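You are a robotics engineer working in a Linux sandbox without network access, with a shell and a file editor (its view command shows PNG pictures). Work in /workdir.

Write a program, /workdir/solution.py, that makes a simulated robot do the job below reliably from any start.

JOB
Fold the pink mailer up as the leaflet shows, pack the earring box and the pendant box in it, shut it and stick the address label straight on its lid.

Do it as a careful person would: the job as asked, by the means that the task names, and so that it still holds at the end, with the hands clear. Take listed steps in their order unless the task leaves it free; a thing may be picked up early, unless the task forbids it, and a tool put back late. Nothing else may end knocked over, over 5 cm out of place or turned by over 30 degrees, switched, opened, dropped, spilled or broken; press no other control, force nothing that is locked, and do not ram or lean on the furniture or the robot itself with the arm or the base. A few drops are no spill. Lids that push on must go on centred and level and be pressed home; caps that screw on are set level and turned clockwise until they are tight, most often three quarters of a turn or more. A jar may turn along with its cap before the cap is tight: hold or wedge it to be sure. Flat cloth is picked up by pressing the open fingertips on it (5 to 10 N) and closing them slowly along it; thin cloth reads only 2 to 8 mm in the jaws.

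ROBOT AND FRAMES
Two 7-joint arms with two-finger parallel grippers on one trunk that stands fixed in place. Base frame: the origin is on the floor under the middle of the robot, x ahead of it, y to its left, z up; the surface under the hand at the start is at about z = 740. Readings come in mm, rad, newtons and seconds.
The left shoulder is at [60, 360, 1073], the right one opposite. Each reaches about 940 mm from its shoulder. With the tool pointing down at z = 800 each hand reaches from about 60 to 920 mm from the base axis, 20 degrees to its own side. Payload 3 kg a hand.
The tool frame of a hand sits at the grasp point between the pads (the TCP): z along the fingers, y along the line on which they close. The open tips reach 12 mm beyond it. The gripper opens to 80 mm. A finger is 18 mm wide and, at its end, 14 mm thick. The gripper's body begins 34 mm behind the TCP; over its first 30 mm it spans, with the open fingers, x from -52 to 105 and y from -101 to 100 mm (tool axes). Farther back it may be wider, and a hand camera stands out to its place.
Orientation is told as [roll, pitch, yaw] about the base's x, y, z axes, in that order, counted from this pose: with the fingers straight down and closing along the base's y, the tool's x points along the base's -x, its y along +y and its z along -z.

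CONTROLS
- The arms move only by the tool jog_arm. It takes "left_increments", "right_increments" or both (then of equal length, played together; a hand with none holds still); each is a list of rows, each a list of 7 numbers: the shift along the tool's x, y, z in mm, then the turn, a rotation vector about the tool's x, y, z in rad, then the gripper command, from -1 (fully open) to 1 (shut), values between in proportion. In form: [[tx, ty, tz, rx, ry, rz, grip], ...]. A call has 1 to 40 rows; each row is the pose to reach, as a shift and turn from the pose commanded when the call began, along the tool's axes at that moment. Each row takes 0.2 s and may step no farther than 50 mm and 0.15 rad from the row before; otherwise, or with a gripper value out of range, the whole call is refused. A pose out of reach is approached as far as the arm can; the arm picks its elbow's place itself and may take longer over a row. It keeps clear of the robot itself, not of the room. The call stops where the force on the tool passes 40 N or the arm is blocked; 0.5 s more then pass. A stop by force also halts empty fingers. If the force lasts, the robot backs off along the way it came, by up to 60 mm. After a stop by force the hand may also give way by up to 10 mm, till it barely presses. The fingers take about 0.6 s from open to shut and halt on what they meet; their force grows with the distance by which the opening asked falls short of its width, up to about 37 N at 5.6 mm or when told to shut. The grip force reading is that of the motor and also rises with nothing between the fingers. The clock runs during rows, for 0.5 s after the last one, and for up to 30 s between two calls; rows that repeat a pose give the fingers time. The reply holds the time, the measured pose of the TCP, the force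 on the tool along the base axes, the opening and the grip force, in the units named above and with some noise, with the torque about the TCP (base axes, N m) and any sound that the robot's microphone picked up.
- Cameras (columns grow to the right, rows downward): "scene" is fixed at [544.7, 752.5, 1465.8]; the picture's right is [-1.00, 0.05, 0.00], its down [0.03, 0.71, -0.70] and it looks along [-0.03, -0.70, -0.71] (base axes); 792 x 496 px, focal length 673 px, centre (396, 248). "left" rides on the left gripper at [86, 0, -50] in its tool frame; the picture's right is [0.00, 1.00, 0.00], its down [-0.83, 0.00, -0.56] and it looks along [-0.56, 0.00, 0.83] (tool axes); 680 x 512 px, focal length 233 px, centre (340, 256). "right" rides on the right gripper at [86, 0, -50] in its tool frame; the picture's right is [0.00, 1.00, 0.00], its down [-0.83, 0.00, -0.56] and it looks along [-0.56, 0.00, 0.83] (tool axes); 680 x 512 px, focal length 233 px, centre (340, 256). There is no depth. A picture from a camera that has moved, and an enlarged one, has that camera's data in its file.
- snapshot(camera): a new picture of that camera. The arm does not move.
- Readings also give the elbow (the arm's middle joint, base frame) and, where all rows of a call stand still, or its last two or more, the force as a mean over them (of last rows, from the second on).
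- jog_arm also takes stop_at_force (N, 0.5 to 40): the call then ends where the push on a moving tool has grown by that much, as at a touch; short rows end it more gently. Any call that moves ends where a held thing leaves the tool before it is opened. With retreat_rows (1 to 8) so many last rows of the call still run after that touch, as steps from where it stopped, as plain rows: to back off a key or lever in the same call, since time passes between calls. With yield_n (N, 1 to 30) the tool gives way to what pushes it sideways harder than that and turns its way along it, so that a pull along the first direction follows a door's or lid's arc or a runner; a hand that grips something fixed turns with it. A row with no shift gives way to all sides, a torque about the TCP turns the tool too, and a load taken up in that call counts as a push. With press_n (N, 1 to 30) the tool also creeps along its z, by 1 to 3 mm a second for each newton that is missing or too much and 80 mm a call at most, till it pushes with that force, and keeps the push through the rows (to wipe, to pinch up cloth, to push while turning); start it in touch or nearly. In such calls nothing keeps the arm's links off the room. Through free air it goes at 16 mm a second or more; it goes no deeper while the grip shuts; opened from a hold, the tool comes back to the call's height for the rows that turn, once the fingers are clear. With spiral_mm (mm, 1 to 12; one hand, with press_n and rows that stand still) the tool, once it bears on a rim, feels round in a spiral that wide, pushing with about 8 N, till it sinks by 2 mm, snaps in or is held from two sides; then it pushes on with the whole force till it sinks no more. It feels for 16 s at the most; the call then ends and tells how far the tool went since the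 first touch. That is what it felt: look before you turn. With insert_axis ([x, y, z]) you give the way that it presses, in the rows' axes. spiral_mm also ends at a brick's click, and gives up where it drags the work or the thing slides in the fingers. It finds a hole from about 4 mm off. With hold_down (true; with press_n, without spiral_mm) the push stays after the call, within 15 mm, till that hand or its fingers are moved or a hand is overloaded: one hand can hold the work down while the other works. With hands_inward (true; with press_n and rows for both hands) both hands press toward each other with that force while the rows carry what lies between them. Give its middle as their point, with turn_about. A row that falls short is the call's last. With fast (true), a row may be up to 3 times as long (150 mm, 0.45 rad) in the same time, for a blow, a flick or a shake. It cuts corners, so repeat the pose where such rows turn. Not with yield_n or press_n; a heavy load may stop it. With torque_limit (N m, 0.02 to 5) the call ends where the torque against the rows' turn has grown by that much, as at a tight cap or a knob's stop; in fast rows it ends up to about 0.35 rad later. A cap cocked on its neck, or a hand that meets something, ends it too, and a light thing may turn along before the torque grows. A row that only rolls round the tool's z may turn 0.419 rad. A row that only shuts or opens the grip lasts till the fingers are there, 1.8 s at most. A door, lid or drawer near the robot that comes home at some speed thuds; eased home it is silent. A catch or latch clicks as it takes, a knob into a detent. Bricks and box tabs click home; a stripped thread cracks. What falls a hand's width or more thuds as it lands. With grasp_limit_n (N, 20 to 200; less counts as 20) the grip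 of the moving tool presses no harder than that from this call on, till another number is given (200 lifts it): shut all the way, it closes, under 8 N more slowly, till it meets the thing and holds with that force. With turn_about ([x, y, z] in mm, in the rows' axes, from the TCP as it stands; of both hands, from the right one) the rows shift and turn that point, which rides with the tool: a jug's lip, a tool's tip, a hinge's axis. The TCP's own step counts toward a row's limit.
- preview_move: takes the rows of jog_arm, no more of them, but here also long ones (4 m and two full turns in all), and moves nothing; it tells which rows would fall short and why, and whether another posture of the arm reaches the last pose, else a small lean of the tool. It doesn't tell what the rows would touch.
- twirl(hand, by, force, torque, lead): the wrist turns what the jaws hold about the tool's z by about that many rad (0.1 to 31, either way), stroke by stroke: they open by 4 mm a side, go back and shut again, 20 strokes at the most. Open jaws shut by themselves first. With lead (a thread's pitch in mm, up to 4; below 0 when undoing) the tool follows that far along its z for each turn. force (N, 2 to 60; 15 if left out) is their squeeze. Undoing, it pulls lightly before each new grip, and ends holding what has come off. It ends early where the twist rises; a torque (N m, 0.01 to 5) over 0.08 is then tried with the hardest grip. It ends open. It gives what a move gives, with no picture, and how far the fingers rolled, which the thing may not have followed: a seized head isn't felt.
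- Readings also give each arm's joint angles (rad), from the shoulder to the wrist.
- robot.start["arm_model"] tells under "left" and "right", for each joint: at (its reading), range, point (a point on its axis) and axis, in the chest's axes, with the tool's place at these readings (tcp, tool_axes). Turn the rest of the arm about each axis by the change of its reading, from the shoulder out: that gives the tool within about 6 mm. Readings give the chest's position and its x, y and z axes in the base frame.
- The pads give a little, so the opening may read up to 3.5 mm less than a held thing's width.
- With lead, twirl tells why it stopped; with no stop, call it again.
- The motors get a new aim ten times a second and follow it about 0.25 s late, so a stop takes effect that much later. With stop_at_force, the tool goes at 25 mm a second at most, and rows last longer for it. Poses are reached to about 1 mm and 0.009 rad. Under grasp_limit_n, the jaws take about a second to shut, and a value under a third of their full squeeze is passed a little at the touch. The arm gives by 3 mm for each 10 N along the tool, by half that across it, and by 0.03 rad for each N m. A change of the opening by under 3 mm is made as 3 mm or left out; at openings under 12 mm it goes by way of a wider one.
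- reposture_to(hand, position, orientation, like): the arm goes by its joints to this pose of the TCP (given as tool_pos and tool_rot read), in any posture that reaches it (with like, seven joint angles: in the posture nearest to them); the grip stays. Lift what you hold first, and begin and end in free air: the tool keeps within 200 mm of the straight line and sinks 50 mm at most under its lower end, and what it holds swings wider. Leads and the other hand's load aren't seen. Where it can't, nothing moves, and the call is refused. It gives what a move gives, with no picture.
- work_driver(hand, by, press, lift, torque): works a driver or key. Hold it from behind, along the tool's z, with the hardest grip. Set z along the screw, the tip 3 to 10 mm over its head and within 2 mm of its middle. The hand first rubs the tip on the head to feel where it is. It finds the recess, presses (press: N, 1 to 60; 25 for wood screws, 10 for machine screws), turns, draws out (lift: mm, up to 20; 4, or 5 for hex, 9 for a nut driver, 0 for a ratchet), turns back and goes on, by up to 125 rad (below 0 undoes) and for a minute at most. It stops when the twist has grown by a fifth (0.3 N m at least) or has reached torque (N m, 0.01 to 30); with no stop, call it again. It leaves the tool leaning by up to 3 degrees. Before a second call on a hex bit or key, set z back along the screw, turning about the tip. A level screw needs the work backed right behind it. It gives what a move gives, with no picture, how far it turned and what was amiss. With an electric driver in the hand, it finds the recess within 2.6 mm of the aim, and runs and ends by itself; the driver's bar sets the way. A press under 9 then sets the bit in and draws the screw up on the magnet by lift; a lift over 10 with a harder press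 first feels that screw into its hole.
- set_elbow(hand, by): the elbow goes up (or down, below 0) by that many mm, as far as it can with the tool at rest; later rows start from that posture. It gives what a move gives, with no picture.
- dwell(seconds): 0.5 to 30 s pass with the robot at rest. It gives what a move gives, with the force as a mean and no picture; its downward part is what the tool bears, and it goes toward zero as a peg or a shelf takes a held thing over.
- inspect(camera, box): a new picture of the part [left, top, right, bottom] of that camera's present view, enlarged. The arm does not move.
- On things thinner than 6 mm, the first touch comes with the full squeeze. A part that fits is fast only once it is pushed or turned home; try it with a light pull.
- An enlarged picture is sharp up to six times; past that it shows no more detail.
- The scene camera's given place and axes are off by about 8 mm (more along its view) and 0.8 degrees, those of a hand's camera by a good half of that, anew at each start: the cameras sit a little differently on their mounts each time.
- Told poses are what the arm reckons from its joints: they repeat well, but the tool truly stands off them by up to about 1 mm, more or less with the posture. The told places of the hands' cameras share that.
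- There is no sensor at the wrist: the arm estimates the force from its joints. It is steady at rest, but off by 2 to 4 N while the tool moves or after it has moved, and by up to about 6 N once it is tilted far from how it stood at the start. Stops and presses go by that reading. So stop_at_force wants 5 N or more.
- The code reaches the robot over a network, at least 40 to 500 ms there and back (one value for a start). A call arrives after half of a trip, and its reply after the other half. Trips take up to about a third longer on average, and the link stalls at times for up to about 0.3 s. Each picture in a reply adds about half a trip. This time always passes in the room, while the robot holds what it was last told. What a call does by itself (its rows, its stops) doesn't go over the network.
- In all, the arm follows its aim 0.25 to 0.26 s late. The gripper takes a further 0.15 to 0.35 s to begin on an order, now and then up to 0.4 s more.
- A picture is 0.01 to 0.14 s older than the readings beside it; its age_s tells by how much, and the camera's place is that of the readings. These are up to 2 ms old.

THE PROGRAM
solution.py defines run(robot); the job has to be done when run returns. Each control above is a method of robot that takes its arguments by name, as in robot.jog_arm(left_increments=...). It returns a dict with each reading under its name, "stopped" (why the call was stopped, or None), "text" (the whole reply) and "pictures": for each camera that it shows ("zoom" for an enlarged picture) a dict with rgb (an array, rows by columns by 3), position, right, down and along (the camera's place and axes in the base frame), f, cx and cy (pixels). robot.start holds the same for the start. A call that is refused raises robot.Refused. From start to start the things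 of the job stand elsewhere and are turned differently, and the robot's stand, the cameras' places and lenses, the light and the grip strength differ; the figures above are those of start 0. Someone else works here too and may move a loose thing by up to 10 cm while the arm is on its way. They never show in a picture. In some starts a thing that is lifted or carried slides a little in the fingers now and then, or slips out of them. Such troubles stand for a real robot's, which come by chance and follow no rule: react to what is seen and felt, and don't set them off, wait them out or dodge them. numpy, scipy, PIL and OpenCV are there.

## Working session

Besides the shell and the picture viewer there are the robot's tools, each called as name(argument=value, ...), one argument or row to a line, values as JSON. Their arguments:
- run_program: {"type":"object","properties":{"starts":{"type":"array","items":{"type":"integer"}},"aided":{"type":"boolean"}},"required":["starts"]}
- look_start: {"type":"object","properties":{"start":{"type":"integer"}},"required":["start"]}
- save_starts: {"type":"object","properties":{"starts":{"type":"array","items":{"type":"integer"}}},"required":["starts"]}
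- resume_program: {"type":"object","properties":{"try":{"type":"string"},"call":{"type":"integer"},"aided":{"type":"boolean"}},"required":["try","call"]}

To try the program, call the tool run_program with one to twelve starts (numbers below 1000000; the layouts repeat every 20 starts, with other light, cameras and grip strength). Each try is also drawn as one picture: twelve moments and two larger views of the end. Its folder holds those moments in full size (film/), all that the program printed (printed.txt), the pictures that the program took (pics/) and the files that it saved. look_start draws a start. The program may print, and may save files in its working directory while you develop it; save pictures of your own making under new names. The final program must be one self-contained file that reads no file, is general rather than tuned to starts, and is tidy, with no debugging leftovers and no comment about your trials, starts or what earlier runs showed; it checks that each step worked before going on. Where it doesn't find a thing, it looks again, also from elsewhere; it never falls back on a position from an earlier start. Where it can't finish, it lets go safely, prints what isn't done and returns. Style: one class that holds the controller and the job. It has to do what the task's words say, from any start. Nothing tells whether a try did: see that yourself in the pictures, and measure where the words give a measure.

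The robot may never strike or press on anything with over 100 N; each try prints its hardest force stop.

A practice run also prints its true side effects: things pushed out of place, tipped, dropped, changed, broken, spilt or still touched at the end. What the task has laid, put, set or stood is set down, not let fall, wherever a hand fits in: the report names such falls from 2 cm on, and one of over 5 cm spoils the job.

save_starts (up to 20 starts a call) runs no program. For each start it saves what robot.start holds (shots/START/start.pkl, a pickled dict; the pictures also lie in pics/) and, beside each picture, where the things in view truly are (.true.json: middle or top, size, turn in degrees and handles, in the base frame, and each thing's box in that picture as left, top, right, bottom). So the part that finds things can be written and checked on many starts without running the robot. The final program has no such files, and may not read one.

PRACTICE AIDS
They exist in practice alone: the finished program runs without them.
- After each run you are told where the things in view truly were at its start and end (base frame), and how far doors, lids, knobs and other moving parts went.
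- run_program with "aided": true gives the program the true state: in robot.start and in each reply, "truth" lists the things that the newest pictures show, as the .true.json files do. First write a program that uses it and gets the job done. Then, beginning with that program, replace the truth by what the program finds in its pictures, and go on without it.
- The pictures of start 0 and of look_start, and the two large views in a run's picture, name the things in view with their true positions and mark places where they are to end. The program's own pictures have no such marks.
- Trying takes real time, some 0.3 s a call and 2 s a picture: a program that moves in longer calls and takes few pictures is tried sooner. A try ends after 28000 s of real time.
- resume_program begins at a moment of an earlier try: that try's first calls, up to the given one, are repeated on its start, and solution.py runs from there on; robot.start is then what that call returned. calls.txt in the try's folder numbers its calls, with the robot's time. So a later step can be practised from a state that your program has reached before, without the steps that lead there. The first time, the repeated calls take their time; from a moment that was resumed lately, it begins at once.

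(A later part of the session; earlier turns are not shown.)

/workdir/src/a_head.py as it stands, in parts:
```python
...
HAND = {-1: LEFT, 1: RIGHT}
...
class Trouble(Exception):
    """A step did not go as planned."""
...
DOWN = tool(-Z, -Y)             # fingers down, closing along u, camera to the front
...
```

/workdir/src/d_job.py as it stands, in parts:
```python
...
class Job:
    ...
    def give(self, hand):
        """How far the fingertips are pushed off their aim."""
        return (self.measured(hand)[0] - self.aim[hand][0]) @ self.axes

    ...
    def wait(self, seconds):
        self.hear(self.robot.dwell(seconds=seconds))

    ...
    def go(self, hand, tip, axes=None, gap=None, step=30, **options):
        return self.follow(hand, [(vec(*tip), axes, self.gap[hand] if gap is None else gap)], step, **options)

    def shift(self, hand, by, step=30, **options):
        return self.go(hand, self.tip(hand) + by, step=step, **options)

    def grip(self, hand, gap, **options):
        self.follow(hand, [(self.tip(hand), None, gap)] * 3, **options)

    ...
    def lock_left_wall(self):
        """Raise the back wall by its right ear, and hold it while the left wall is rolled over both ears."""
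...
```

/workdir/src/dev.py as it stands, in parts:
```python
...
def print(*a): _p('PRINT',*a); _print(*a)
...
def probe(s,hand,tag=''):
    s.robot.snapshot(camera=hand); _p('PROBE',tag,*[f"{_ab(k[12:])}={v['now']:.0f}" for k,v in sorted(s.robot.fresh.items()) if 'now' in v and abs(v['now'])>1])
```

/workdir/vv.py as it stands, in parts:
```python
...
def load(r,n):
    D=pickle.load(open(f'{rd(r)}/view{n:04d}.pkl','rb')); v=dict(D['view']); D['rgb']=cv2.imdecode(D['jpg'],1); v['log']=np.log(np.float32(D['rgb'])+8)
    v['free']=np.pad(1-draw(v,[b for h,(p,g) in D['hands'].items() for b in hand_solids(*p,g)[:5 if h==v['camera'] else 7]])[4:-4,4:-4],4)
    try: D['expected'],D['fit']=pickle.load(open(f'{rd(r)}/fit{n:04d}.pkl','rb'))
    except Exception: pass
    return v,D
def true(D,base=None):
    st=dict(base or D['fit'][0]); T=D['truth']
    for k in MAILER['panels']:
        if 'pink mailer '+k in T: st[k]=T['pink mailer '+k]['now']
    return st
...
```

```bash
cd /workdir && ls runs | tail -10; cat runs/068_start0/log.txt | cut -c1-220 | tail -50; cat vv.py; cat dry.py | head -80
```

```text
059_start0
060_start0
061_start0
062_start0
063_start0
064_start0
065_start0
066_start0
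067_start0
068_start0
 m#176 haul:659,lock_left_wall:920,exp:1222 r[ 63.7 147.3  52.3] e[-0.1 -0.7  0.7] F[ 0 -1  2] g2.2 oF[-1  0  2] q2:1.06 
 m#177 lock_left_wall:921,exp:1222 r[103.4  28.4  40.5] e[ 0.2 -0.9  0.4] F[ 0 -1  3] g2.2 oF[-2  0  2] q6:0.13 
 m#178 lock_left_wall:922,exp:1222 l[-170.  -10.  140.] e[-0.1  0.2  0.1] F[-1  1  0] g79.8 oF[0 0 3] q4:0.45 
 L#180 lock_left_wall:923,exp:1222 l sh0.90 (507.6,29.2,-80.6)±0.2 err[ 0.6 -1.8 -0.6] tilt0 bw*=87±0/88 lwt=37±2/6 liw=48±2/76 rbe*=50±5/47
 m#181 lock_left_wall:926,exp:1222 l[-97.2 -10.   67. ] e[-0.5 -0.4 -0.5] F[-1  1  2] g79.8 oF[-1 -1  2] q4:0.58 
 m#182 lock_left_wall:927,exp:1222 l[-94.2 -10.   57. ] e[-0.4 -0.1  0.5] F[-2  0  2] g79.8 oF[-1 -1  2] q4:0.60 
 m#183 lock_left_wall:929,exp:1222 l[-48.  -10.   71.8] e[-0.6 -0.9 -0.2] F[-2  0  0] g80.1 oF[1 0 2] q6:0.62 
 m#184 lock_left_wall:930,exp:1222 l[-73.5 -10.   28.5] e[0.6 0.2 1.8] F[2 1 5] g22.1 oF[ 0 -1  4] q4:0.63 
 m#185 sq:1214,lock_left_wall:932,exp:1222 l[-79.5  -8.   28.5] e[ 0.5 -0.2  0.8] F[3 1 2] g15.1 oF[-1 -3  4] q4:0.68 
 m#187 bear:1211,sq:1215,lock_left_wall:932,exp:1222 l[-79.5  -8.   22.3] e[-0.1  0.4  0.7] F[0 1 4] g14.3 oF[ 0 -2  6] q4:0.68 
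 m#188 bear:1211,sq:1215,lock_left_wall:932,exp:1222 l[-79.5  -8.   16. ] e[0.3 0.7 5.4] F[-5 -4 18] g14.6 oF[-1  0  2] q4:0.68 
 m#189 bear:1211,sq:1215,lock_left_wall:932,exp:1222 l[-79.5  -8.   14.4] e[0.2 0.7 6.9] F[-2 -3 20] g14.6 oF[-1  0  2] q4:0.68 
PROBE  lbe=90 lfe=90 liw=121 low=90 lwt=52 rbe=48 rfe=88
 m#191 bear:1211,sq:1215,lock_left_wall:932,exp:1222 l[-79.5  -8.   17.3] e[0.2 0.7 4. ] F[-3 -1 13] g14.6 oF[-1  0  2] q4:0.68 
 m#192 sq:1216,lock_left_wall:932,exp:1222 l[-79.5  -8.   17.3] e[-1.1  1.1  3.5] F[-5 -2 14] g9.0 oF[2 0 3] q4:0.68 
PROBE sq lbe=90 lfe=90 liw=122 low=90 lwt=58 rbe=48 rfe=88
 m#194 bear:1211,sq:1216,lock_left_wall:932,exp:1222 l[-79.5  -8.   14.8] e[-1.   1.2  6. ] F[-5 -2 19] g9.0 oF[3 0 3] q4:0.68 
 m#195 sq:1219,lock_left_wall:932,exp:1222 l[-80.1  -8.   14.4] e[-1.1  1.3  6.1] F[-6 -2 17] g9.2 oF[3 0 3] q4:0.70 
PROBE rock4 lbe=90 lfe=90 liw=118 low=90 lwt=62 rbe=48 rfe=88
[-0.74, -0.16, 0.26] 0
 m#197 sq:1219,lock_left_wall:932,exp:1222 l[-80.6  -8.   14.1] e[-1.   1.3  6.4] F[-7 -2 18] g10.4 oF[3 1 2] q4:0.73 
PROBE rock8 lbe=90 lfe=90 liw=114 low=90 lwt=65 rbe=48 rfe=88
[-0.84, -0.06, 0.28] 0
 m#199 sq:1219,lock_left_wall:932,exp:1222 l[-81.2  -8.   13.8] e[-1.1  1.3  6.4] F[-9 -2 18] g11.8 oF[3 0 3] q4:0.76 
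PROBE rock12 lbe=90 lfe=90 liw=112 low=90 lwt=68 rbe=48 rfe=88
[-1.07, -0.41, 0.4] 0
 m#201 sq:1219,lock_left_wall:932,exp:1222 l[-81.7  -8.   13.5] e[-1.2  1.4  6.3] F[-9 -2 20] g13.2 oF[3 1 2] q4:0.79 
PROBE rock16 lbe=90 lfe=90 liw=111 low=90 lwt=69 rbe=48 rfe=88
[-1.04, -0.25, 0.42] 0
 m#203 sq:1219,lock_left_wall:932,exp:1222 l[-82.2  -8.   13.3] e[-1.4  1.4  6.2] F[-10  -3  22] g14.6 oF[3 0 2] q4:0.83 
PROBE rock20 lbe=90 lfe=90 liw=110 low=90 lwt=70 rbe=48 rfe=88
[-1.24, -0.1, 0.43] 0
 m#205 sq:1221,lock_left_wall:932,exp:1222 l[-82.2  -8.   13.3] e[0.3 1.2 3.5] F[-2  0 13] g29.7 oF[1 1 2] q4:0.85 
PROBE open lbe=89 lfe=89 liw=95 low=89 lwt=76 rbe=48 rfe=88
Traceback (most recent call last):
  File "solution.py", line 1195, in run
    try: exp(j) if 'exp' in globals() else j.run()
         ~~~^^^
  File "solution.py", line 1222, in exp
    s.squeeze_wall=sq; s.lock_left_wall()
                       ~~~~~~~~~~~~~~~~^^
  File "solution.py", line 932, in lock_left_wall
    self.squeeze_wall(-1, -8)
    ~~~~~~~~~~~~~~~~~^^^^^^^^
  File "solution.py", line 1221, in sq
    s.grip(hand,30); probe(s,hand,'open'); raise Trouble('x')
                                           ^^^^^^^^^^^^^^^^^^
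<run_path>.Trouble: x

mounts {'left': array([ 1.2,  1.7, -1.5, -0. ,  0.4,  0.5]), 'right': array([ 2.5, -1.2,  0.1, -0.2, -0.5,  0.3])} t=445
# offline view tools: v,D=load('61_0',57)
import pickle,glob,sys
exec(''.join(open(f).read() for f in sorted(glob.glob('/workdir/src/[a-d]_*.py'))))
np.set_printoptions(suppress=True,precision=1,linewidth=200)
def rd(r): a,b=r.split('_'); return f'/workdir/runs/{int(a):03d}_start{b}'
def load(r,n):
    D=pickle.load(open(f'{rd(r)}/view{n:04d}.pkl','rb')); v=dict(D['view']); D['rgb']=cv2.imdecode(D['jpg'],1); v['log']=np.log(np.float32(D['rgb'])+8)
    v['free']=np.pad(1-draw(v,[b for h,(p,g) in D['hands'].items() for b in hand_solids(*p,g)[:5 if h==v['camera'] else 7]])[4:-4,4:-4],4)
    try: D['expected'],D['fit']=pickle.load(open(f'{rd(r)}/fit{n:04d}.pkl','rb'))
    except Exception: pass
    return v,D
def true(D,base=None):
    st=dict(base or D['fit'][0]); T=D['truth']
    for k in MAILER['panels']:
        if 'pink mailer '+k in T: st[k]=T['pink mailer '+k]['now']
    return st
def over(v,D,states,thing=MAILER,scale=2,crop=None,gamma=.7):
    im=(255*(D['rgb'][...,::-1]/255.)**gamma).astype(np.uint8); im[v['free']<.5]=im[v['free']<.5]*.75
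    im=cv2.resize(im,None,fx=scale,fy=scale,interpolation=cv2.INTER_CUBIC)
    for st,c in zip(states,((0,255,0),(255,80,0),(0,255,255))):
        for k,p,n in contour(v,thing,st): cv2.circle(im,tuple(np.int32((project(v,p)+.5)*scale-.5)),1,c,-1)
    if crop: im=im[crop[1]*scale:crop[3]*scale,crop[0]*scale:crop[2]*scale]
    return im
def save(ims,cols=2,f='/workdir/tmp/o.png'):
    h=max(i.shape[0] for i in ims); w=max(i.shape[1] for i in ims); ims=[np.pad(i,((0,h-i.shape[0]),(0,w-i.shape[1]),(0,0))) for i in ims]
    while len(ims)%cols: ims.append(ims[0]*0)
    cv2.imwrite(f,np.vstack([np.hstack(ims[i:i+cols]) for i in range(0,len(ims),cols)]))

def remeasure(r,n,mailer=None):
    v,D=load(r,n); j=Job.__new__(Job); j.mailer=mailer or D['mailer']; st,d,sh=j.measure([v],D['expected']); T=D['truth']; t=T.get('pink mailer')
    ab=lambda k:''.join(w[0] for w in k.split()); tr=lambda k:('%.0f'%T['pink mailer '+k]['now'] if 'pink mailer '+k in T else '?')
    print(r,n,D['where'][:28],f"sh{sh:.2f} ±{max(d['x'],d['y']):.1f}",t and vec(st['x'],st['y'],st['yaw'])-(*t['centre'][:2],t['yaw']),*[f"{ab(k)}{'*' if k in D['expected'] else ''}={st[k]:.0f}±{d.get(k,0):.1f}/{tr(k)}" for k in MAILER['panels'] if k in st and (k in D['expected'] or tr(k)!='?' and abs(st[k]-float(tr(k)))>3)])
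    return v,D,st
import pickle,glob,sys,types
import kin
exec(''.join(open(f).read() for f in sorted(glob.glob('src/[a-d]_*.py'))))
np.set_printoptions(suppress=True,precision=1,linewidth=200)
LAY=pickle.load(open('tmp/layouts.pkl','rb'))
def hbox(g):
    g=g/2; return dict(body=(-21,21,-101,101,46,117),black=(-52,-20,-18,18,56,94),cam=(78,114,-14,14,62,98),brk=(20,80,-14,14,72,110),wrist=(-48,48,-48,48,124,260),f1=(-9,9,g,g+14,0,20),f2=(-9,9,-g-14,-g,0,20),k1=(-10,10,g,g+26,28,46),k2=(-10,10,-g-26,-g,28,46))
from functools import lru_cache
@lru_cache(None)
def hpts(g):
    P=[];N=[]
    for n,b in hbox(g).items():
        ax=[np.linspace(b[2*i],b[2*i+1],int((b[2*i+1]-b[2*i])/12)+2) for i in range(3)]; q=np.stack(np.meshgrid(*ax,indexing='ij'),-1); m=np.zeros(q.shape[:3],bool); m[[0,-1]]=m[:,[0,-1]]=m[:,:,[0,-1]]=True; q=q[m]
        if n=='wrist': q[:,:2]*=(50/np.maximum(50,np.hypot(q[:,0],q[:,1])))[:,None]
        P.append(q*[1,1,-1]); N+=[n]*len(q)
    return np.vstack(P),N
def bsdf(q,b):
    d=np.abs(q-vec(b[0]+b[1],b[2]+b[3],b[4]+b[5])/2)-vec(b[1]-b[0],b[3]-b[2],b[5]-b[4])/2
    if b[4]==124: d=np.c_[np.hypot(q[:,0],q[:,1])-50,d[:,2]]
    return np.linalg.norm(np.maximum(d,0),axis=1)+np.minimum(d.max(1),0)
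class Dry(Job):
    def __init__(s,n):
        s.L=LAY[n]; s.aim={h:(vec(480,330*(1 if h==LEFT else -1),1000),FLAT_TOOL) for h in(LEFT,RIGHT)}; s.gap={LEFT:80,RIGHT:80}; s.clicks=0; s.rec=[]; s.table_edge=350; s.doubt={}
        m=s.L['pink mailer']; s.mailer=dict(x=m[0],y=m[1],z=741.5,yaw=m[3]); s.work_on(s.mailer); s.robot=types.SimpleNamespace(Refused=KeyError); s.reading={'left_finger_gap':46}
        s.hook(n)
    def hook(s,n): pass
    def survey(s): pass
    def wait(s,t): pass
    def view(s,h): pass
    def give(s,h): return vec(2*np.sign(s.tip(h)[0]),-1,0)
    def look(s,h,e=None,**k): s.mailer.update(e or {}); s.work_on(s.mailer)
    def find(s,h,thing,*a): m=s.L[thing['name'].replace('label','address label')]; return dict(x=m[0],y=m[1],z=m[2],yaw=m[3])
    def haul(s,h,poses,place):
        a=vec(*(s.mailer[k] for k in('x','y','yaw'))); Job.haul(s,h,poses,place)
        if s.stage==1: s.mailer.update(zip(('x','y','yaw'),a+(place-a)/1.12)); s.work_on(s.mailer)
    def follow(s,h,poses,step=30,**k):
        tip,axes=s.aim[h]; import inspect
        where=[f'{f.function}:{f.lineno}' for f in inspect.stack(0)[1:5] if f.function not in('go','shift','grip','rise','<module>','dry')][0]
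        for t,a,*g in poses:
            s.gap[h]=g[0] if g else s.gap[h]; t=s.origin+s.axes@t; a=axes if a is None else s.axes@a; b,c=split(h,axes),split(h,a); n=int(max(np.linalg.norm(t-tip)/15,np.linalg.norm(c-b)/.15))+1
            for k in np.arange(1,n+1)/n: s.aim[h]=(tip+(t-tip)*k,join(b+(c-b)*k)); s.rec.append((s.stage,where,h,dict(s.aim),dict(s.gap),dict(s.mailer)))
            tip,axes=t,a
        s.clicks+=1
def dry(n,cls=Dry):
    j=cls(n)
    for j.stage,(name,f,*a) in enumerate(j.steps()): f(*a)
    return j
def obstacles(j,stage):
    L=j.L; O=[('feeder',L['label feeder'],(-60,60,-65,59,0,75)),('board',L['order board'],(-60,60,-120,120,0,11))]
    if stage<17: O+=[('label',L['address label'],(-30,30,-40,40,73,76))]
    if stage<12: O+=[('pendant',L['pendant box'],(-22,22,-43,43,0,29))]
    if stage<13: O+=[('earring',L['earring box'],(-24,24,-31,31,0,29))]
    return O
def static(j,lim=15):
    out={}
    for i,(stage,where,h,aim,gap,m) in enumerate(j.rec):
        P,N=hpts(round(gap[h])); W=P@aim[h][1].T+aim[h][0]; C=np.vstack(solids(MAILER,m)) if i%3==0 else None
        for n,p,b in obstacles(j,stage):
            f=lambda W:bsdf((W-vec(p[0],p[1],740))@turn(Z,p[3]),b)
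            d=f(W); k=(stage,n)
            if not(stage in(12,13) and n=='board' or stage==17 and n=='feeder' and 0) and d.min()<out.get(k,(lim,))[0]: out[k]=(d.min(),where,N[d.argmin()])
            if C is not None and stage<12:
                d=f(C).min(); k=(stage,n+'-card')
                if d<out.get(k,(5,))[0]: out[k]=(d,where,'')
    return ' '.join(f'{k[0]}:{k[1]}/{v[2]}={v[0]:.0f}@{v[1].split(":")[1]}' for k,v in out.items())
def hands(j,lim=15):
    out={}
    for stage,where,h,aim,gap,m in j.rec:
        o=LEFT if h==RIGHT else RIGHT
        if np.linalg.norm(aim[h][0]-aim[o][0])>400: continue
        P,N=hpts(round(gap[h])); q=((P@aim[h][1].T+aim[h][0]-aim[o][0])@aim[o][1])*[1,1,-1]
        for n,b in hbox(gap[o]).items():
            d=bsdf(q,b)
            if d.min()<out.get((stage,where),(lim,))[0]: out[stage,where]=(d.min(),N[d.argmin()],n)
    return ' '.join(f'{k[0]}:{k[1]}:{v[1]}-{v[2]}={v[0]:.0f}' for k,v in out.items())
def margins(j,lim=.15):
    q={h:kin.V(*kin.AM[h]['at']) for h in(LEFT,RIGHT)}; out={}
    for stage,where,h,aim,gap,m in j.rec:
        t,a=aim[h]; q[h],e,mg=kin.ik(h,t-12*a[:,2],a,q[h],10); v=mg.min() if e<.01 else -e
        if v<out.get((stage,where),(lim,))[0]: out[stage,where]=(v,h[0],mg.argmin()+1)
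```

```bash
cd /workdir && cat > /tmp/x.py <<'E'
def exp(s):
    def bear(hand,give):
        for _ in range(6):
            miss=give-s.give(hand)[2]
            if abs(miss)<.7: break
            s.shift(hand,-miss*Z,step=1.5)
    def sq(side,v):
        hand=HAND[side]; c=s.clicks
        s.go(hand, (side * 79.5, v, 28.5), DOWN, gap=14, step=2)
        s.go(hand, (side * 79.5, v, 18), step=1.5)
        bear(hand,4); probe(s,hand,'4')
        s.grip(hand,24); probe(s,hand,'open')
        for g in (4,6,8,10):
            bear(hand,g); probe(s,hand,f'bear{g}')
        s.wait(3); probe(s,hand,'wait')
        for g in (18,14,10,0):
            s.grip(hand,g); probe(s,hand,f'gap{g}')
            if s.clicks>c: break
        s.grip(hand,30); probe(s,hand,'open'); raise Trouble('x')
    s.squeeze_wall=sq; s.lock_left_wall()
E
./mk2 x 64_0 8
```

```text
resume 064_start0 call 168
```

resume_program(
  try="064_start0",
  call=168,
  aided=true,
)

```text
start 0: the program ran to its end; ended at 454 s after 42 calls; force stops 0; side effects: order box right back ear is still touched; order box left inner is still touched; order box left roll is still touched; picture: runs/069_start0/film.png
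truly, at the start (base frame, mm): pink mailer middle [499.0, -15.0, 741.0], turned -111.0 degrees; earring box middle [484.0, 326.0, 760.0], turned -101.0 degrees; pink mailer inside top [503.0, -16.0, 743.0], turned -111.0 degrees; pendant box middle [592.0, 306.0, 760.0], turned -101.0 degrees; address label middle [504.0, -295.0, 815.0], turned -115.0 degrees; order board middle [543.0, 315.0, 745.0], turned -101.0 degrees; label feeder middle [543.0, -313.0, 777.0], turned -115.0 degrees; pink mailer right inner wall middle [436.0, -185.0, 741.0], turned to 0.0 degrees (shut 90.0, open 0.0); pink mailer right wall top middle [447.0, -153.0, 741.0], turned to 0.0 degrees (shut 90.0, open 0.0); pink mailer right outer wall middle [459.0, -122.0, 741.0], turned to -0.0 degrees (shut 90.0, open 0.0); pink mailer right back ear middle [541.0, -141.0, 741.0], turned to 0.0 degrees (shut 90.0, open 0.0); pink mailer left inner wall middle [563.0, 155.0, 741.0], turned to 0.0 degrees (shut 90.0, open 0.0); pink mailer right front ear middle [385.0, -83.0, 741.0], turned to -0.0 degrees (shut 90.0, open 0.0); pink mailer right lid wing middle [623.0, -162.0, 741.0], turned to 0.0 degrees (shut 90.0, open 0.0); pink mailer left wall top middle [551.0, 124.0, 741.0], turned to 0.0 degrees (shut 90.0, open 0.0); pink mailer back wall middle [579.0, -45.0, 741.0], turned to -0.0 degrees (shut 90.0, open 0.0)
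truly, at the end (base frame, mm): pink mailer middle [508.0, 31.0, 742.0], turned -80.0 degrees; earring box middle [484.0, 326.0, 760.0], turned -101.0 degrees; pink mailer inside top [512.0, 32.0, 743.0], turned -80.0 degrees; pendant box middle [592.0, 306.0, 760.0], turned -101.0 degrees; pink mailer left outer wall middle [493.0, 114.0, 772.0], turned to 88.7 degrees (shut 90.0, open 0.0); pink mailer left inner wall middle [496.0, 99.0, 777.0], turned to 98.1 degrees (shut 90.0, open 0.0); pink mailer right back ear middle [561.0, -57.0, 771.0], turned to 47.0 degrees (shut 90.0, open 0.0); pink mailer left front ear middle [462.0, 105.0, 772.0], turned to 89.3 degrees (shut 90.0, open 0.0); pink mailer left wall top middle [494.0, 112.0, 804.0], turned to 65.0 degrees (shut 90.0, open 0.0); pink mailer right outer wall middle [527.0, -81.0, 742.0], turned to 0.3 degrees (shut 90.0, open 0.0); pink mailer right front ear middle [490.0, -54.0, 772.0], turned to 87.5 degrees (shut 90.0, open 0.0); pink mailer right wall top middle [533.0, -115.0, 742.0], turned to -0.2 degrees (shut 90.0, open 0.0); pink mailer right lid wing middle [580.0, -52.0, 855.0], turned to 0.6 degrees (shut 90.0, open 0.0); pink mailer right inner wall middle [538.0, -147.0, 742.0], turned to 0.1 degrees (shut 90.0, open 0.0); pink mailer front wall middle [452.0, 22.0, 772.0], turned to 86.2 degrees (shut 90.0, open 0.0); pink mailer back wall middle [562.0, 40.0, 772.0], turned to 88.5 degrees (shut 90.0, open 0.0)
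truly, parts that move: pink mailer right inner wall turns from 90 (shut) to 0 (open) degrees: 0 at the start, 0 to 0.1 on the way, 0.1 at the end; pink mailer right wall top turns from 90 (shut) to 0 (open) degrees: 0 at the start, -0.2 to 0 on the way, -0.2 at the end; pink mailer right outer wall turns from 90 (shut) to 0 (open) degrees: -0 at the start, -0 to 0.3 on the way, 0.3 at the end; pink mailer right back ear turns from 90 (shut) to 0 (open) degrees: 0 at the start, 0 to 82.2 on the way, 47 at the end; pink mailer left inner wall turns from 90 (shut) to 0 (open) degrees: 0 at the start, 0 to 136.4 on the way, 98.1 at the end; pink mailer right front ear turns from 90 (shut) to 0 (open) degrees: -0 at the start, -0 to 87.7 on the way, 87.5 at the end; pink mailer right lid wing turns from 90 (shut) to 0 (open) degrees: 0 at the start, 0 to 0.6 on the way, 0.6 at the end; pink mailer left wall top turns from 90 (shut) to 0 (open) degrees: 0 at the start, 0 to 87.8 on the way, 65 at the end
```

```bash
cd /workdir && ./lv 69_0 'PROBE|sq:' 170
```

```text
 m#185 sq:1214,lock_left_wall:932,exp:1225 l[-79.5 -8. 28.5] e[1.3 0.9 1. ] F[1 1 4] g15.7 oF[-1 -3 1] q4:0.68 
 m#186 sq:1215,lock_left_wall:932,exp:1225 l[-79.5 -8. 18. ] e[0.8 0.1 3.8] F[0 0 12] g14.6 oF[-1 -2 1] q4:0.69 
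PROBE 4 lbe=90 lfe=90 liw=125 low=90 lwt=46 rbe=47 rfe=88
 m#188 sq:1217,lock_left_wall:932,exp:1225 l[-79.5 -8. 18. ] e[1.4 -0.1 4.2] F[-1 0 3] g23.8 oF[0 0 2] q4:0.69 
PROBE open lbe=90 lfe=90 liw=125 low=90 lwt=40 rbe=48 rfe=88
PROBE bear4 lbe=90 lfe=90 liw=125 low=90 lwt=40 rbe=48 rfe=88
 m#191 bear:1211,sq:1219,lock_left_wall:932,exp:1225 l[-79.5 -8. 16.2] e[1.6 0.8 5.8] F[-2 -3 15] g23.8 oF[0 0 1] q4:0.69 
PROBE bear6 lbe=90 lfe=90 liw=121 low=90 lwt=44 rbe=47 rfe=88
 m#193 bear:1211,sq:1219,lock_left_wall:932,exp:1225 l[-79.5 -8. 14. ] e[1.9 0.7 6.3] F[1 -4 18] g23.8 oF[-1 0 1] q4:0.69 
 m#194 bear:1211,sq:1219,lock_left_wall:932,exp:1225 l[-79.5 -8. 12.3] e[2.8 0.7 6.3] F[2 -4 18] g23.8 oF[-1 0 2] q4:0.70 
 m#195 bear:1211,sq:1219,lock_left_wall:932,exp:1225 l[-79.5 -8. 10.6] e[3.2 0.9 7.4] F[1 -2 20] g23.8 oF[-1 0 2] q4:0.70 
PROBE bear8 lbe=89 lfe=89 liw=78 low=89 lwt=88 rbe=47 rfe=88
 m#197 bear:1211,sq:1219,lock_left_wall:932,exp:1225 l[-79.5 -8. 8. ] e[3.2 0.9 9.9] F[1 -4 26] g23.8 oF[-1 0 2] q4:0.70 
PROBE bear10 lbe=89 lfe=89 liw=77 low=89 lwt=88 rbe=47 rfe=88
PROBE wait lbe=89 lfe=89 liw=77 low=89 lwt=88 rbe=47 rfe=88
 m#201 sq:1222,lock_left_wall:932,exp:1225 l[-79.5 -8. 8. ] e[3.3 1.1 10.1] F[2 -5 26] g21.3 oF[-1 0 1] q4:0.70 
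PROBE gap18 lbe=89 lfe=89 liw=79 low=89 lwt=87 rbe=47 rfe=88
 m#203 sq:1222,lock_left_wall:932,exp:1225 l[-79.5 -8. 8. ] e[3.2 1.1 10.1] F[2 -5 26] g21.0 oF[-1 0 1] q4:0.70 
PROBE gap14 lbe=89 lfe=89 liw=79 low=89 lwt=86 rbe=47 rfe=88
 m#205 sq:1222,lock_left_wall:932,exp:1225 l[-79.5 -8. 8. ] e[3.1 1.1 10.1] F[2 -5 26] g20.7 oF[-1 0 2] q4:0.70 
PROBE gap10 lbe=89 lfe=89 liw=80 low=89 lwt=86 rbe=47 rfe=88
 m#207 sq:1222,lock_left_wall:932,exp:1225 l[-79.5 -8. 8. ] e[3.1 1.1 10.1] F[2 -5 26] g20.7 oF[-1 0 1] q4:0.70 
PROBE gap0 lbe=89 lfe=89 liw=80 low=89 lwt=86 rbe=47 rfe=88
 m#209 sq:1224,lock_left_wall:932,exp:1225 l[-79.5 -8. 8. ] e[0.2 1.8 12.4] F[0 -1 2] g30.2 oF[-1 -1 2] q4:0.69 
PROBE open lbe=89 lfe=89 liw=98 low=89 lwt=65 rbe=47 rfe=88
```

```bash
cd /workdir && for r in 042 044 045; do echo == $r; ls runs/${r}_*; grep -nE 'click|lwt|rwt' runs/${r}_*/log.txt | tail -14 | cut -c1-230; done; grep -n "def st_" base.py
```

```text
== 042
calls.txt
film
film.png
hist.pkl
log.txt
pics
printed.txt
solution.py
66:#155 303 (30, 34, 4) l[-67.5 -10.   32.7] e[-0.8 -0.1  0.5] F[ 2 -3  3] g34 oF[1 0 4] q0.6  M=[499.0, 30.0, 741.0],-82.0,0 fw=86 lbe=89 lfe=89 liw=45 low=89 lwt=98 rbe=48 rfe=86 rlw=1 row=1
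67:#156 303  l[-67.5 -10.   32.7] e[-0.8 -0.1  0.5] F[ 2 -3  3] g34 oF[1 0 4] q0.6  M=[499.0, 30.0, 741.0],-82.0,0 fw=86 lbe=89 lfe=89 liw=45 low=89 lwt=98 rbe=48 rfe=86 rlw=1 row=1
68:#157 305 (27, 22, 0) l[-73.5 -10.   28.5] e[0.7 0.1 1.1] F[ 5 -1  6] g21 oF[ 2 -1  4] q0.6  M=[500.0, 30.0, 741.0],-83.0,0 fw=86 lbe=89 lfe=90 liw=63 low=89 lwt=98 rbe=47 rfe=86 rlw=1 row=1
69:#158 305  l[-73.5 -10.   28.5] e[0.7 0.1 1.1] F[ 5 -1  6] g21 oF[ 2 -1  4] q0.6  M=[500.0, 30.0, 741.0],-83.0,0 fw=86 lbe=89 lfe=90 liw=63 low=89 lwt=98 rbe=47 rfe=86 rlw=1 row=1
70:#159 306  l[-79.  -8.  28.] e[1.2 0.  1.6] F[6 1 2] g17 oF[-1 -1  5] q0.7  M=[501.0, 33.0, 742.0],-84.0,0 fw=86 lbe=89 lfe=89 liw=86 low=89 lwt=82 rbe=46 rfe=86 rlw=1 row=1
71:#160 306  l[-79.  -8.  28.] e[1.2 0.  1.6] F[6 1 2] g17 oF[-1 -1  5] q0.7  M=[501.0, 33.0, 742.0],-84.0,0 fw=86 lbe=89 lfe=89 liw=86 low=89 lwt=82 rbe=46 rfe=86 rlw=1 row=1
72:#161 308 down l[-79.  -8.  22.] e[1.4 0.  7.4] F[ 2 -4 18] g17 oF[-1  0  4] q0.7  M=[501.0, 33.0, 741.0],-84.0,0 fw=86 lbe=89 lfe=89 liw=87 low=89 lwt=81 rbe=46 rfe=86 rlw=1 row=1
73:#162 310 down l[-79.  -8.  17.] e[ 1.5  0.5 10.3] F[ 2 -6 26] g17 oF[-1  0  4] q0.7  M=[501.0, 33.0, 741.0],-84.0,0 fw=86 lbe=90 lfe=89 liw=88 low=90 lwt=80 rbe=46 rfe=86 rlw=1 row=1
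74:#163 312 squeeze l[-79.  -8.  17.] e[-0.2  0.9  8.4] F[-1 -6 26] g9 oF[1 1 4] q0.7  M=[501.0, 31.0, 741.0],-83.0,0 lbe=90 lfe=90 liw=100 low=90 lwt=81 rbe=46 rfe=86 rlw=1 row=1 heard: click, click
75:#165 312  l[-79.  -8.  17.] e[-0.2  0.9  8.4] F[-1 -6 26] g9 oF[1 1 4] q0.7  M=[501.0, 31.0, 741.0],-83.0,0 lbe=90 lfe=90 liw=100 low=90 lwt=81 rbe=46 rfe=86 rlw=1 row=1 heard: click, click
76:#166 314 open l[-79.  -8.  17.] e[-0.   1.   8.4] F[ 0 -2  0] g30 oF[1 0 4] q0.7  M=[501.0, 31.0, 742.0],-83.0,0 fw=88 lbe=90 lfe=90 liw=98 low=90 lwt=81 rbe=46 rfe=86 rlw=1 row=1
77:#167 315  l[-79.  -8.  25.] e[-0.9  0.  -0.2] F[1 0 1] g30 oF[2 0 4] q0.7  M=[501.0, 31.0, 742.0],-83.0,0 lbe=90 lfe=90 liw=98 low=90 lwt=81 rbe=46 rfe=86 rlw=1 row=1
78:#168 317  l[-79.  -8. 150.] e[ 0.1 -0.7  0.2] F[ 0 -3 -1] g30 oF[2 0 4] q0.6  M=[501.0, 31.0, 742.0],-83.0,0 bw=89 lwt=81 rbe=46 rfe=86 rlw=1 row=1
79:#170 317  l[-79.  -8. 150.] e[ 0.1 -0.7  0.2] F[ 0 -3 -1] g30 oF[2 0 4] q0.6  M=[501.0, 31.0, 742.0],-83.0,0 bw=89 lwt=81 rbe=46 rfe=86 rlw=1 row=1
== 044
calls.txt
film
film.png
hist.pkl
log.txt
pics
printed.txt
solution.py
32:#233 414 (90, 110, 60) r[75.5 -5.  56.3] e[ 0.1 -0.   2. ] F[ 3 -1  6] g60 oF[-1  0 -1] q0.6  M=[460.0, 80.0, 742.0],-105.0,0 lbe=90 lfe=90 liw=97 low=90 lwt=83 rbe=88 rfe=88 riw=27 rlw=1 row=78 rwt=84
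33:#234 414  r[75.5 -5.  56.3] e[ 0.1 -0.   2. ] F[ 3 -1  6] g60 oF[-1  0 -1] q0.6  M=[460.0, 81.0, 741.0],-105.0,0 lbe=90 lfe=90 liw=97 low=90 lwt=83 rbe=88 rfe=88 riw=27 rlw=1 row=78 rwt=84
34:#235 415 (90, 130, 45) r[72.8 -5.  44.9] e[-0.1 -0.2  2.7] F[0 1 8] g46 oF[2 0 2] q0.6  M=[459.0, 80.0, 742.0],-105.0,0 fw=89 lbe=90 lfe=90 liw=97 low=90 lwt=84 rbe=89 rfe=89 riw=72 row=82 rwt=55
35:#236 415  r[72.8 -5.  44.9] e[-0.1 -0.2  2.7] F[0 1 8] g46 oF[2 0 2] q0.6  M=[459.0, 80.0, 742.0],-105.0,0 fw=89 lbe=90 lfe=90 liw=97 low=90 lwt=84 rbe=89 rfe=89 riw=72 row=82 rwt=55
36:#237 416 (90, 150, 30) r[73.5 -5.  36. ] e[ 0.  -0.2  1. ] F[-1  0  1] g30 oF[ 1 -1  8] q0.6  M=[459.0, 80.0, 741.0],-105.0,0 fw=89 lbe=90 lfe=90 liw=97 low=90 lwt=84 rbe=89 rfe=89 riw=73 row=88 rwt=75
37:#238 416  r[73.5 -5.  36. ] e[ 0.  -0.2  1. ] F[-1  0  1] g30 oF[ 1 -1  8] q0.6  M=[459.0, 80.0, 742.0],-105.0,0 fw=89 lbe=90 lfe=90 liw=97 low=90 lwt=84 rbe=89 rfe=89 riw=72 row=88 rwt=76
38:#239 418 (90, 165, 20) r[76.2 -5.  31.4] e[-0.  -0.3  0.6] F[-2  1  2] g20 oF[1 0 2] q0.5  M=[459.0, 80.0, 742.0],-105.0,0 fw=89 lbe=90 lfe=90 liw=96 low=90 lwt=84 rbe=89 rfe=89 riw=78 row=89 rwt=86
39:#240 418  r[76.2 -5.  31.4] e[-0.  -0.3  0.6] F[-2  1  2] g20 oF[1 0 2] q0.5  M=[459.0, 80.0, 742.0],-105.0,0 fw=89 lbe=90 lfe=90 liw=96 low=90 lwt=84 rbe=89 rfe=89 riw=78 row=89 rwt=86
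40:#241 420 squeeze r[79.7 -5.  29. ] e[ 0.1 -0.1  2. ] F[-3  1  6] g9 oF[ 0 -1  4] q0.5  M=[459.0, 79.0, 741.0],-105.0,0 fw=89 lbe=90 lfe=90 liw=96 low=90 lwt=84 rbe=90 rfe=90 riw=111 row=90 rwt=69
41:#242 420  r[79.7 -5.  29. ] e[ 0.1 -0.1  2. ] F[-3  1  6] g9 oF[ 0 -1  4] q0.5  M=[459.0, 79.0, 742.0],-105.0,0 fw=89 lbe=90 lfe=90 liw=96 low=90 lwt=84 rbe=90 rfe=90 riw=111 row=90 rwt=69
42:#243 422 open r[79.7 -5.  29. ] e[ 0.  -0.5  2.2] F[-2  1  0] g30 oF[ 2 -1  2] q0.5  M=[459.0, 80.0, 742.0],-105.0,0 fw=89 lbe=90 lfe=90 liw=96 low=90 lwt=84 rbe=89 rfe=89 riw=94 row=88 rwt=68
43:#244 423  r[79.7 -5.  37. ] e[0.3 0.5 0.3] F[-1  2  0] g30 oF[3 0 1] q0.5  M=[459.0, 79.0, 742.0],-105.0,0 fw=89 lbe=90 lfe=90 liw=96 low=90 lwt=84 rbe=89 rfe=89 riw=92 row=88 rwt=66
44:#245 424  r[ 79.7  -5.  150. ] e[ 0.4 -0.3  0.1] F[ 0  1 -1] g30 oF[ 1 -1  3] q0.7  M=[459.0, 80.0, 742.0],-105.0,0 fw=89 lbe=90 lfe=90 liw=96 low=90 lwt=84 riw=60 rlw=1
45:#246 424  r[ 79.7  -5.  150. ] e[ 0.4 -0.3  0.1] F[ 0  1 -1] g30 oF[ 1 -1  3] q0.7  M=[459.0, 80.0, 742.0],-105.0,0 fw=89 lfe=90 liw=96 low=90 lwt=84 riw=60 rlw=1 rwt=45
== 045
calls.txt
film
film.png
hist.pkl
log.txt
pics
printed.txt
solution.py
5:#245 422 down r[79. -5. 17.] e[-2.3  0.4  7.8] F[-2  0 17] g18 oF[ 2 -1  5] q0.5  M=[459.0, 79.0, 741.0],-105.0,0 fw=89 lbe=90 lfe=90 liw=96 low=90 lwt=84 rbe=89 rfe=89 riw=87 row=89 rwt=81
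6:#246 422  r[79. -5. 17.] e[-2.3  0.4  7.8] F[-2  0 17] g18 oF[ 2 -1  5] q0.5  M=[459.0, 79.0, 741.0],-105.0,0 fw=89 lbe=90 lfe=90 liw=96 low=90 lwt=84 rbe=89 rfe=89 riw=87 row=89 rwt=81
7:#247 424 squeeze r[79. -5. 17.] e[0.1 0.8 6. ] F[ 3  1 18] g9 oF[ 0 -3  4] q0.5  M=[459.0, 80.0, 742.0],-105.0,0 fw=89 lbe=90 lfe=90 liw=97 low=90 lwt=84 rbe=90 rfe=90 riw=100 row=90 rwt=80 heard: click, click
8:#248 424  r[79. -5. 17.] e[0.1 0.8 6. ] F[ 3  1 18] g9 oF[ 0 -3  4] q0.5  M=[459.0, 80.0, 742.0],-105.0,0 fw=89 lbe=90 lfe=90 liw=97 low=90 lwt=84 rbe=90 rfe=90 riw=100 row=90 rwt=80 heard: click, click
9:#249 426 open r[79. -5. 17.] e[0.4 0.6 6. ] F[0 1 0] g30 oF[ 0 -2  2] q0.5  M=[459.0, 80.0, 742.0],-105.0,0 fw=89 lbe=90 lfe=90 liw=97 low=90 lwt=84 rbe=90 rfe=90 riw=99 row=90 rwt=80
10:#250 427  r[79. -5. 25.] e[ 0.3 -0.3 -0.4] F[0 2 0] g30 oF[-1 -1  2] q0.5  M=[459.0, 80.0, 742.0],-105.0,0 fw=89 lbe=90 lfe=90 liw=97 low=90 lwt=84 rbe=90 rfe=90 riw=99 row=90 rwt=80
11:#251 429  r[ 79.  -5. 150.] e[ 1.3  0.1 -0.1] F[0 2 0] g30 oF[ 0 -1  0] q0.7  M=[459.0, 80.0, 742.0],-105.0,0 fw=89 lbe=90 lfe=90 liw=97 low=90 lwt=84 rlw=1 rwt=80
12:#252 429  r[ 79.  -5. 150.] e[ 1.3  0.1 -0.1] F[0 2 0] g30 oF[ 0 -1  0] q0.7  M=[459.0, 80.0, 742.0],-105.0,0 bw=89 fw=89 lfe=90 liw=97 low=90 lwt=84 rlw=1 rwt=80
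13:#253 431 open l[-81.4 -36.2  35.5] e[ 0.5  0.1 -0.3] F[ 0 -1  1] g30 oF[0 1 0] q0.3  M=[459.0, 80.0, 741.0],-105.0,0 bw=89 fw=89 lfe=90 liw=95 low=90 lwt=84 rlw=1 rwt=80
14:#254 432  l[-81.4 -36.2  43.5] e[ 0.4 -0.3 -0.3] F[ 0 -3 -1] g30 oF[0 1 0] q0.3  M=[459.0, 80.0, 741.0],-105.0,0 bw=89 fw=89 lfe=90 liw=95 low=90 lwt=84 rlw=1 rwt=80
15:#255 433  l[-81.4 -36.2 150. ] e[ 0.2  0.1 -0.3] F[ 0 -1  1] g30 oF[1 1 0] q0.3  M=[459.0, 80.0, 741.0],-105.0,0 lfe=90 liw=95 lwt=84 rfe=90 riw=99 rlw=1 row=90 rwt=80
16:#256 435  l[-250.   -0.  200.] e[ 0.3 -0.4  0.1] F[ 1 -1  0] g30 oF[ 0  1 -1] q0.6  M=[459.0, 80.0, 741.0],-105.0,0 bw=89 fw=89 lwt=84 rbe=90 rfe=90 riw=99 rlw=1 row=90 rwt=80
17:#257 437  r[ -0. 100. 260.] e[ 0.6 -0.2  1.1] F[0 1 0] g30 oF[ 1 -2  1] q0.9  M=[458.0, 79.0, 741.0],-104.0,0 bw=89 lfe=90 liw=95 low=90 lwt=84 rlw=1 rwt=80
18:#258 437  r[ -0. 100. 260.] e[ 0.6 -0.2  1.1] F[0 1 0] g30 oF[ 1 -2  1] q0.9  M=[458.0, 79.0, 741.0],-104.0,0 bw=89 lfe=90 liw=95 low=90 lwt=84 rlw=1 rwt=80
244:def st_front(b,a1=156):
248:def st_fear(b,sg,e1=150):
258:def st_hold(b,sg):
260:def st_bear(b,sg,a1=150):
269:def st_curl(b,sg):
273:def st_hook(b,sg,end=9):
282:def st_unhook(b,sg,K,kw):
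284:def st_raise(b):
291:def st_push(b,sg=-1,lam=24):
317:def st_pack(b,name,u,v=2):
336:def st_wing(b,sg,f1=162):
342:def st_shut(b,a0=55):
```

```bash
cd /workdir && python3 - <<'E'
import json,glob
f=sorted(glob.glob('shots/0/pics/*scene*.true.json'))[0]
t=json.load(open(f)); t=t['things'] if isinstance(t,dict) else t
for x in t:
    if 'mailer' in x['name']: print(json.dumps(x)[:420])
E
```

```text
{"name": "pink mailer", "centre": [499.0, -15.0, 741.0], "size": [166.0, 108.0, 3.0], "yaw": -111.0, "tilt": 0, "foot_top_z": [740.0, 743.0], "box": [357, 205, 418, 270]}
{"name": "pink mailer inside", "top": [503.0, -16.0, 743.0], "size": [122.0, 81.0], "yaw": -111.0}
{"name": "pink mailer right inner wall", "centre": [436.0, -185.0, 741.0], "handles": [[428.0, -205.0, 741.0]], "moves": "turns", "axis": [-0.94, 0.35, 0.0], "pivot": [446.0, -156.0, 741.0], "now": 0.0, "shut_open": [90.0, 0.0]}
{"name": "pink mailer right wall top", "centre": [447.0, -153.0, 741.0], "moves": "turns", "axis": [-0.94, 0.35, 0.0], "pivot": [449.0, -150.0, 741.0], "now": 0.0, "shut_open": [90.0, 0.0]}
{"name": "pink mailer right outer wall", "centre": [459.0, -122.0, 741.0], "moves": "turns", "axis": [-0.94, 0.35, 0.0], "pivot": [470.0, -93.0, 741.0], "now": -0.0, "shut_open": [90.0, 0.0]}
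{"name": "pink mailer right back ear", "centre": [541.0, -141.0, 741.0], "handles": [[531.0, -157.0, 741.0]], "moves": "turns", "axis": [-0.94, 0.35, 0.0], "pivot": [551.0, -120.0, 741.0], "now": 0.0, "shut_open": [90.0, 0.0], "box": [360, 167, 382, 186]}
{"name": "pink mailer left inner wall", "centre": [563.0, 155.0, 741.0], "handles": [[571.0, 175.0, 741.0]], "moves": "turns", "axis": [0.94, -0.35, 0.0], "pivot": [552.0, 127.0, 741.0], "now": 0.0, "shut_open": [90.0, 0.0], "box": [329, 289, 411, 338]}
{"name": "pink mailer right front ear", "centre": [385.0, -83.0, 741.0], "handles": [[382.0, -101.0, 741.0]], "moves": "turns", "axis": [-0.94, 0.35, 0.0], "pivot": [391.0, -60.0, 741.0], "now": -0.0, "shut_open": [90.0, 0.0], "box": [488, 191, 494, 210]}
{"name": "pink mailer right lid wing", "centre": [623.0, -162.0, 741.0], "handles": [[626.0, -186.0, 741.0]], "moves": "turns", "axis": [-0.94, 0.35, 0.0], "pivot": [629.0, -141.0, 741.0], "now": 0.0, "shut_open": [90.0, 0.0], "box": [303, 158, 356, 185]}
{"name": "pink mailer left wall top", "centre": [551.0, 124.0, 741.0], "moves": "turns", "axis": [0.94, -0.35, 0.0], "pivot": [550.0, 120.0, 741.0], "now": 0.0, "shut_open": [90.0, 0.0], "box": [343, 286, 413, 306]}
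{"name": "pink mailer back wall", "centre": [579.0, -45.0, 741.0], "moves": "turns", "axis": [-0.35, -0.94, 0.0], "pivot": [550.0, -34.0, 741.0], "now": -0.0, "shut_open": [90.0, 0.0], "box": [321, 182, 378, 256]}
```

```bash
cd /workdir
cat > /tmp/x.py <<'E'
def exp(s):
    def bear(hand,give):
        for _ in range(6):
            miss=give-s.give(hand)[2]
            if abs(miss)<.7: break
            s.shift(hand,-miss*Z,step=1.5)
    def sq(side,v):
        hand=HAND[side]; c=s.clicks
        s.go(hand, (side * 74.5, v, 17), DOWN, gap=22, step=1.5); probe(s,hand,'down')
        s.grip(hand,30); probe(s,hand,'open')
        s.go(hand, (side * 74.5, v, 8), step=1.5); probe(s,hand,'press')
        s.wait(4); probe(s,hand,'wait')
        s.go(hand, (side * 74.5, v, 28), gap=22, step=3); probe(s,hand,'up')
        s.go(hand, (side * 78.7, v, 28.5), gap=15, step=2); probe(s,hand,'15')
        s.go(hand, (side * 79, v, 15), step=1.5); probe(s,hand,'down')
        s.grip(hand,0); probe(s,hand,'sq')
        s.grip(hand,30); probe(s,hand,'open'); raise Trouble('x')
    s.squeeze_wall=sq; s.lock_left_wall()
E
./mk2 x 64_0 8
```

```text
resume 064_start0 call 168
```

resume_program(
  try="064_start0",
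  call=168,
  aided=true,
)

```text
start 0: the program ran to its end; ended at 451 s after 36 calls; force stops 0; side effects: order box right back ear is still touched; order box left roll is still touched; picture: runs/070_start0/film.png
truly, at the start (base frame, mm): pink mailer middle [499.0, -15.0, 741.0], turned -111.0 degrees; earring box middle [484.0, 326.0, 760.0], turned -101.0 degrees; pink mailer inside top [503.0, -16.0, 743.0], turned -111.0 degrees; pendant box middle [592.0, 306.0, 760.0], turned -101.0 degrees; address label middle [504.0, -295.0, 815.0], turned -115.0 degrees; order board middle [543.0, 315.0, 745.0], turned -101.0 degrees; label feeder middle [543.0, -313.0, 777.0], turned -115.0 degrees; pink mailer right inner wall middle [436.0, -185.0, 741.0], turned to 0.0 degrees (shut 90.0, open 0.0); pink mailer right wall top middle [447.0, -153.0, 741.0], turned to 0.0 degrees (shut 90.0, open 0.0); pink mailer right outer wall middle [459.0, -122.0, 741.0], turned to -0.0 degrees (shut 90.0, open 0.0); pink mailer right back ear middle [541.0, -141.0, 741.0], turned to 0.0 degrees (shut 90.0, open 0.0); pink mailer left inner wall middle [563.0, 155.0, 741.0], turned to 0.0 degrees (shut 90.0, open 0.0); pink mailer right front ear middle [385.0, -83.0, 741.0], turned to -0.0 degrees (shut 90.0, open 0.0); pink mailer right lid wing middle [623.0, -162.0, 741.0], turned to 0.0 degrees (shut 90.0, open 0.0); pink mailer left wall top middle [551.0, 124.0, 741.0], turned to 0.0 degrees (shut 90.0, open 0.0); pink mailer back wall middle [579.0, -45.0, 741.0], turned to -0.0 degrees (shut 90.0, open 0.0)
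truly, at the end (base frame, mm): pink mailer middle [508.0, 30.0, 742.0], turned -80.0 degrees; earring box middle [484.0, 326.0, 760.0], turned -101.0 degrees; pendant box middle [592.0, 306.0, 760.0], turned -101.0 degrees; pink mailer left outer wall middle [493.0, 112.0, 772.0], turned to 89.8 degrees (shut 90.0, open 0.0); pink mailer left inner wall middle [495.0, 105.0, 775.0], turned to 107.0 degrees (shut 90.0, open 0.0); pink mailer right back ear middle [561.0, -59.0, 772.0], turned to 47.6 degrees (shut 90.0, open 0.0); pink mailer left front ear middle [462.0, 103.0, 772.0], turned to 89.5 degrees (shut 90.0, open 0.0); pink mailer left wall top middle [494.0, 108.0, 804.0], turned to 72.0 degrees (shut 90.0, open 0.0); pink mailer right outer wall middle [527.0, -83.0, 742.0], turned to 0.7 degrees (shut 90.0, open 0.0); pink mailer right front ear middle [490.0, -56.0, 772.0], turned to 87.5 degrees (shut 90.0, open 0.0); pink mailer right wall top middle [533.0, -116.0, 743.0], turned to -0.1 degrees (shut 90.0, open 0.0); pink mailer right lid wing middle [581.0, -53.0, 856.0], turned to 0.6 degrees (shut 90.0, open 0.0); pink mailer right inner wall middle [539.0, -149.0, 743.0], turned to 0.1 degrees (shut 90.0, open 0.0); pink mailer front wall middle [452.0, 20.0, 772.0], turned to 86.0 degrees (shut 90.0, open 0.0); pink mailer back wall middle [562.0, 39.0, 773.0], turned to 87.9 degrees (shut 90.0, open 0.0); pink mailer left lid wing middle [549.0, 133.0, 856.0], turned to 0.0 degrees (shut 90.0, open 0.0)
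truly, parts that move: pink mailer right inner wall turns from 90 (shut) to 0 (open) degrees: 0 at the start, 0 to 0.1 on the way, 0.1 at the end; pink mailer right wall top turns from 90 (shut) to 0 (open) degrees: 0 at the start, -0.2 to 0 on the way, -0.1 at the end; pink mailer right outer wall turns from 90 (shut) to 0 (open) degrees: -0 at the start, -0 to 0.7 on the way, 0.7 at the end; pink mailer right back ear turns from 90 (shut) to 0 (open) degrees: 0 at the start, 0 to 82.1 on the way, 47.6 at the end; pink mailer left inner wall turns from 90 (shut) to 0 (open) degrees: 0 at the start, 0 to 132.8 on the way, 107 at the end; pink mailer right front ear turns from 90 (shut) to 0 (open) degrees: -0 at the start, -0 to 87.7 on the way, 87.5 at the end; pink mailer right lid wing turns from 90 (shut) to 0 (open) degrees: 0 at the start, 0 to 0.6 on the way, 0.6 at the end; pink mailer left wall top turns from 90 (shut) to 0 (open) degrees: 0 at the start, 0 to 91.6 on the way, 72 at the end
```

```bash
cd /workdir && ./lv 70_0 'PROBE|sq:' 170 | sed -E 's/,lock_left_wall:[0-9]+,exp:[0-9]+//; s/ rbe=.*//'
```

```text
 m#186 sq:1214 l[-74.5 -8. 17. ] e[0.5 -0.6 5.6] F[-2 -5 16] g20.2 oF[0 1 1] q4:0.69 
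PROBE down fw=86 lbe=90 lfe=90 liw=130 low=90 lwt=33
 m#188 sq:1215 l[-74.5 -8. 17. ] e[0. -0.7 5.9] F[-2 -1 3] g30.5 oF[-1 0 2] q4:0.69 
PROBE open fw=86 lbe=90 lfe=90 liw=130 low=90 lwt=28
 m#190 sq:1216 l[-74.5 -8. 8. ] e[3.7 -0. 9.5] F[-1 -9 25] g30.2 oF[-1 1 2] q4:0.71 
PROBE press fw=86 lbe=89 lfe=89 liw=69 low=89 lwt=92
PROBE wait fw=86 lbe=89 lfe=89 liw=69 low=89 lwt=92
 m#195 sq:1218 l[-74.5 -8. 28. ] e[-0.5 -0.5 -0.6] F[-2 -1 -2] g21.0 oF[0 0 2] q4:0.69 
PROBE up lbe=89 lfe=89 liw=96 low=89 lwt=68
 m#197 sq:1219 l[-78.7 -8. 28.5] e[-0. 0. 0.6] F[0 1 0] g15.1 oF[-1 0 2] q4:0.68 
PROBE 15 lbe=89 lfe=89 liw=105 low=90 lwt=67
 m#199 sq:1220 l[-79. -8. 15.] e[0.3 0.8 4.8] F[-3 -3 15] g14.8 oF[0 1 1] q4:0.69 
PROBE down lbe=90 lfe=89 liw=103 low=90 lwt=71
 m#201 sq:1221 l[-79. -8. 15.] e[-0.6 1.1 4.7] F[-5 -2 16] g9.2 oF[1 1 1] q4:0.69 
PROBE sq lbe=90 lfe=90 liw=108 low=90 lwt=72
 m#203 sq:1222 l[-79. -8. 15.] e[-1.3 1.3 4.8] F[0 -1 3] g30.2 oF[1 1 2] q4:0.68 
PROBE open lbe=90 lfe=90 liw=107 low=90 lwt=72
```

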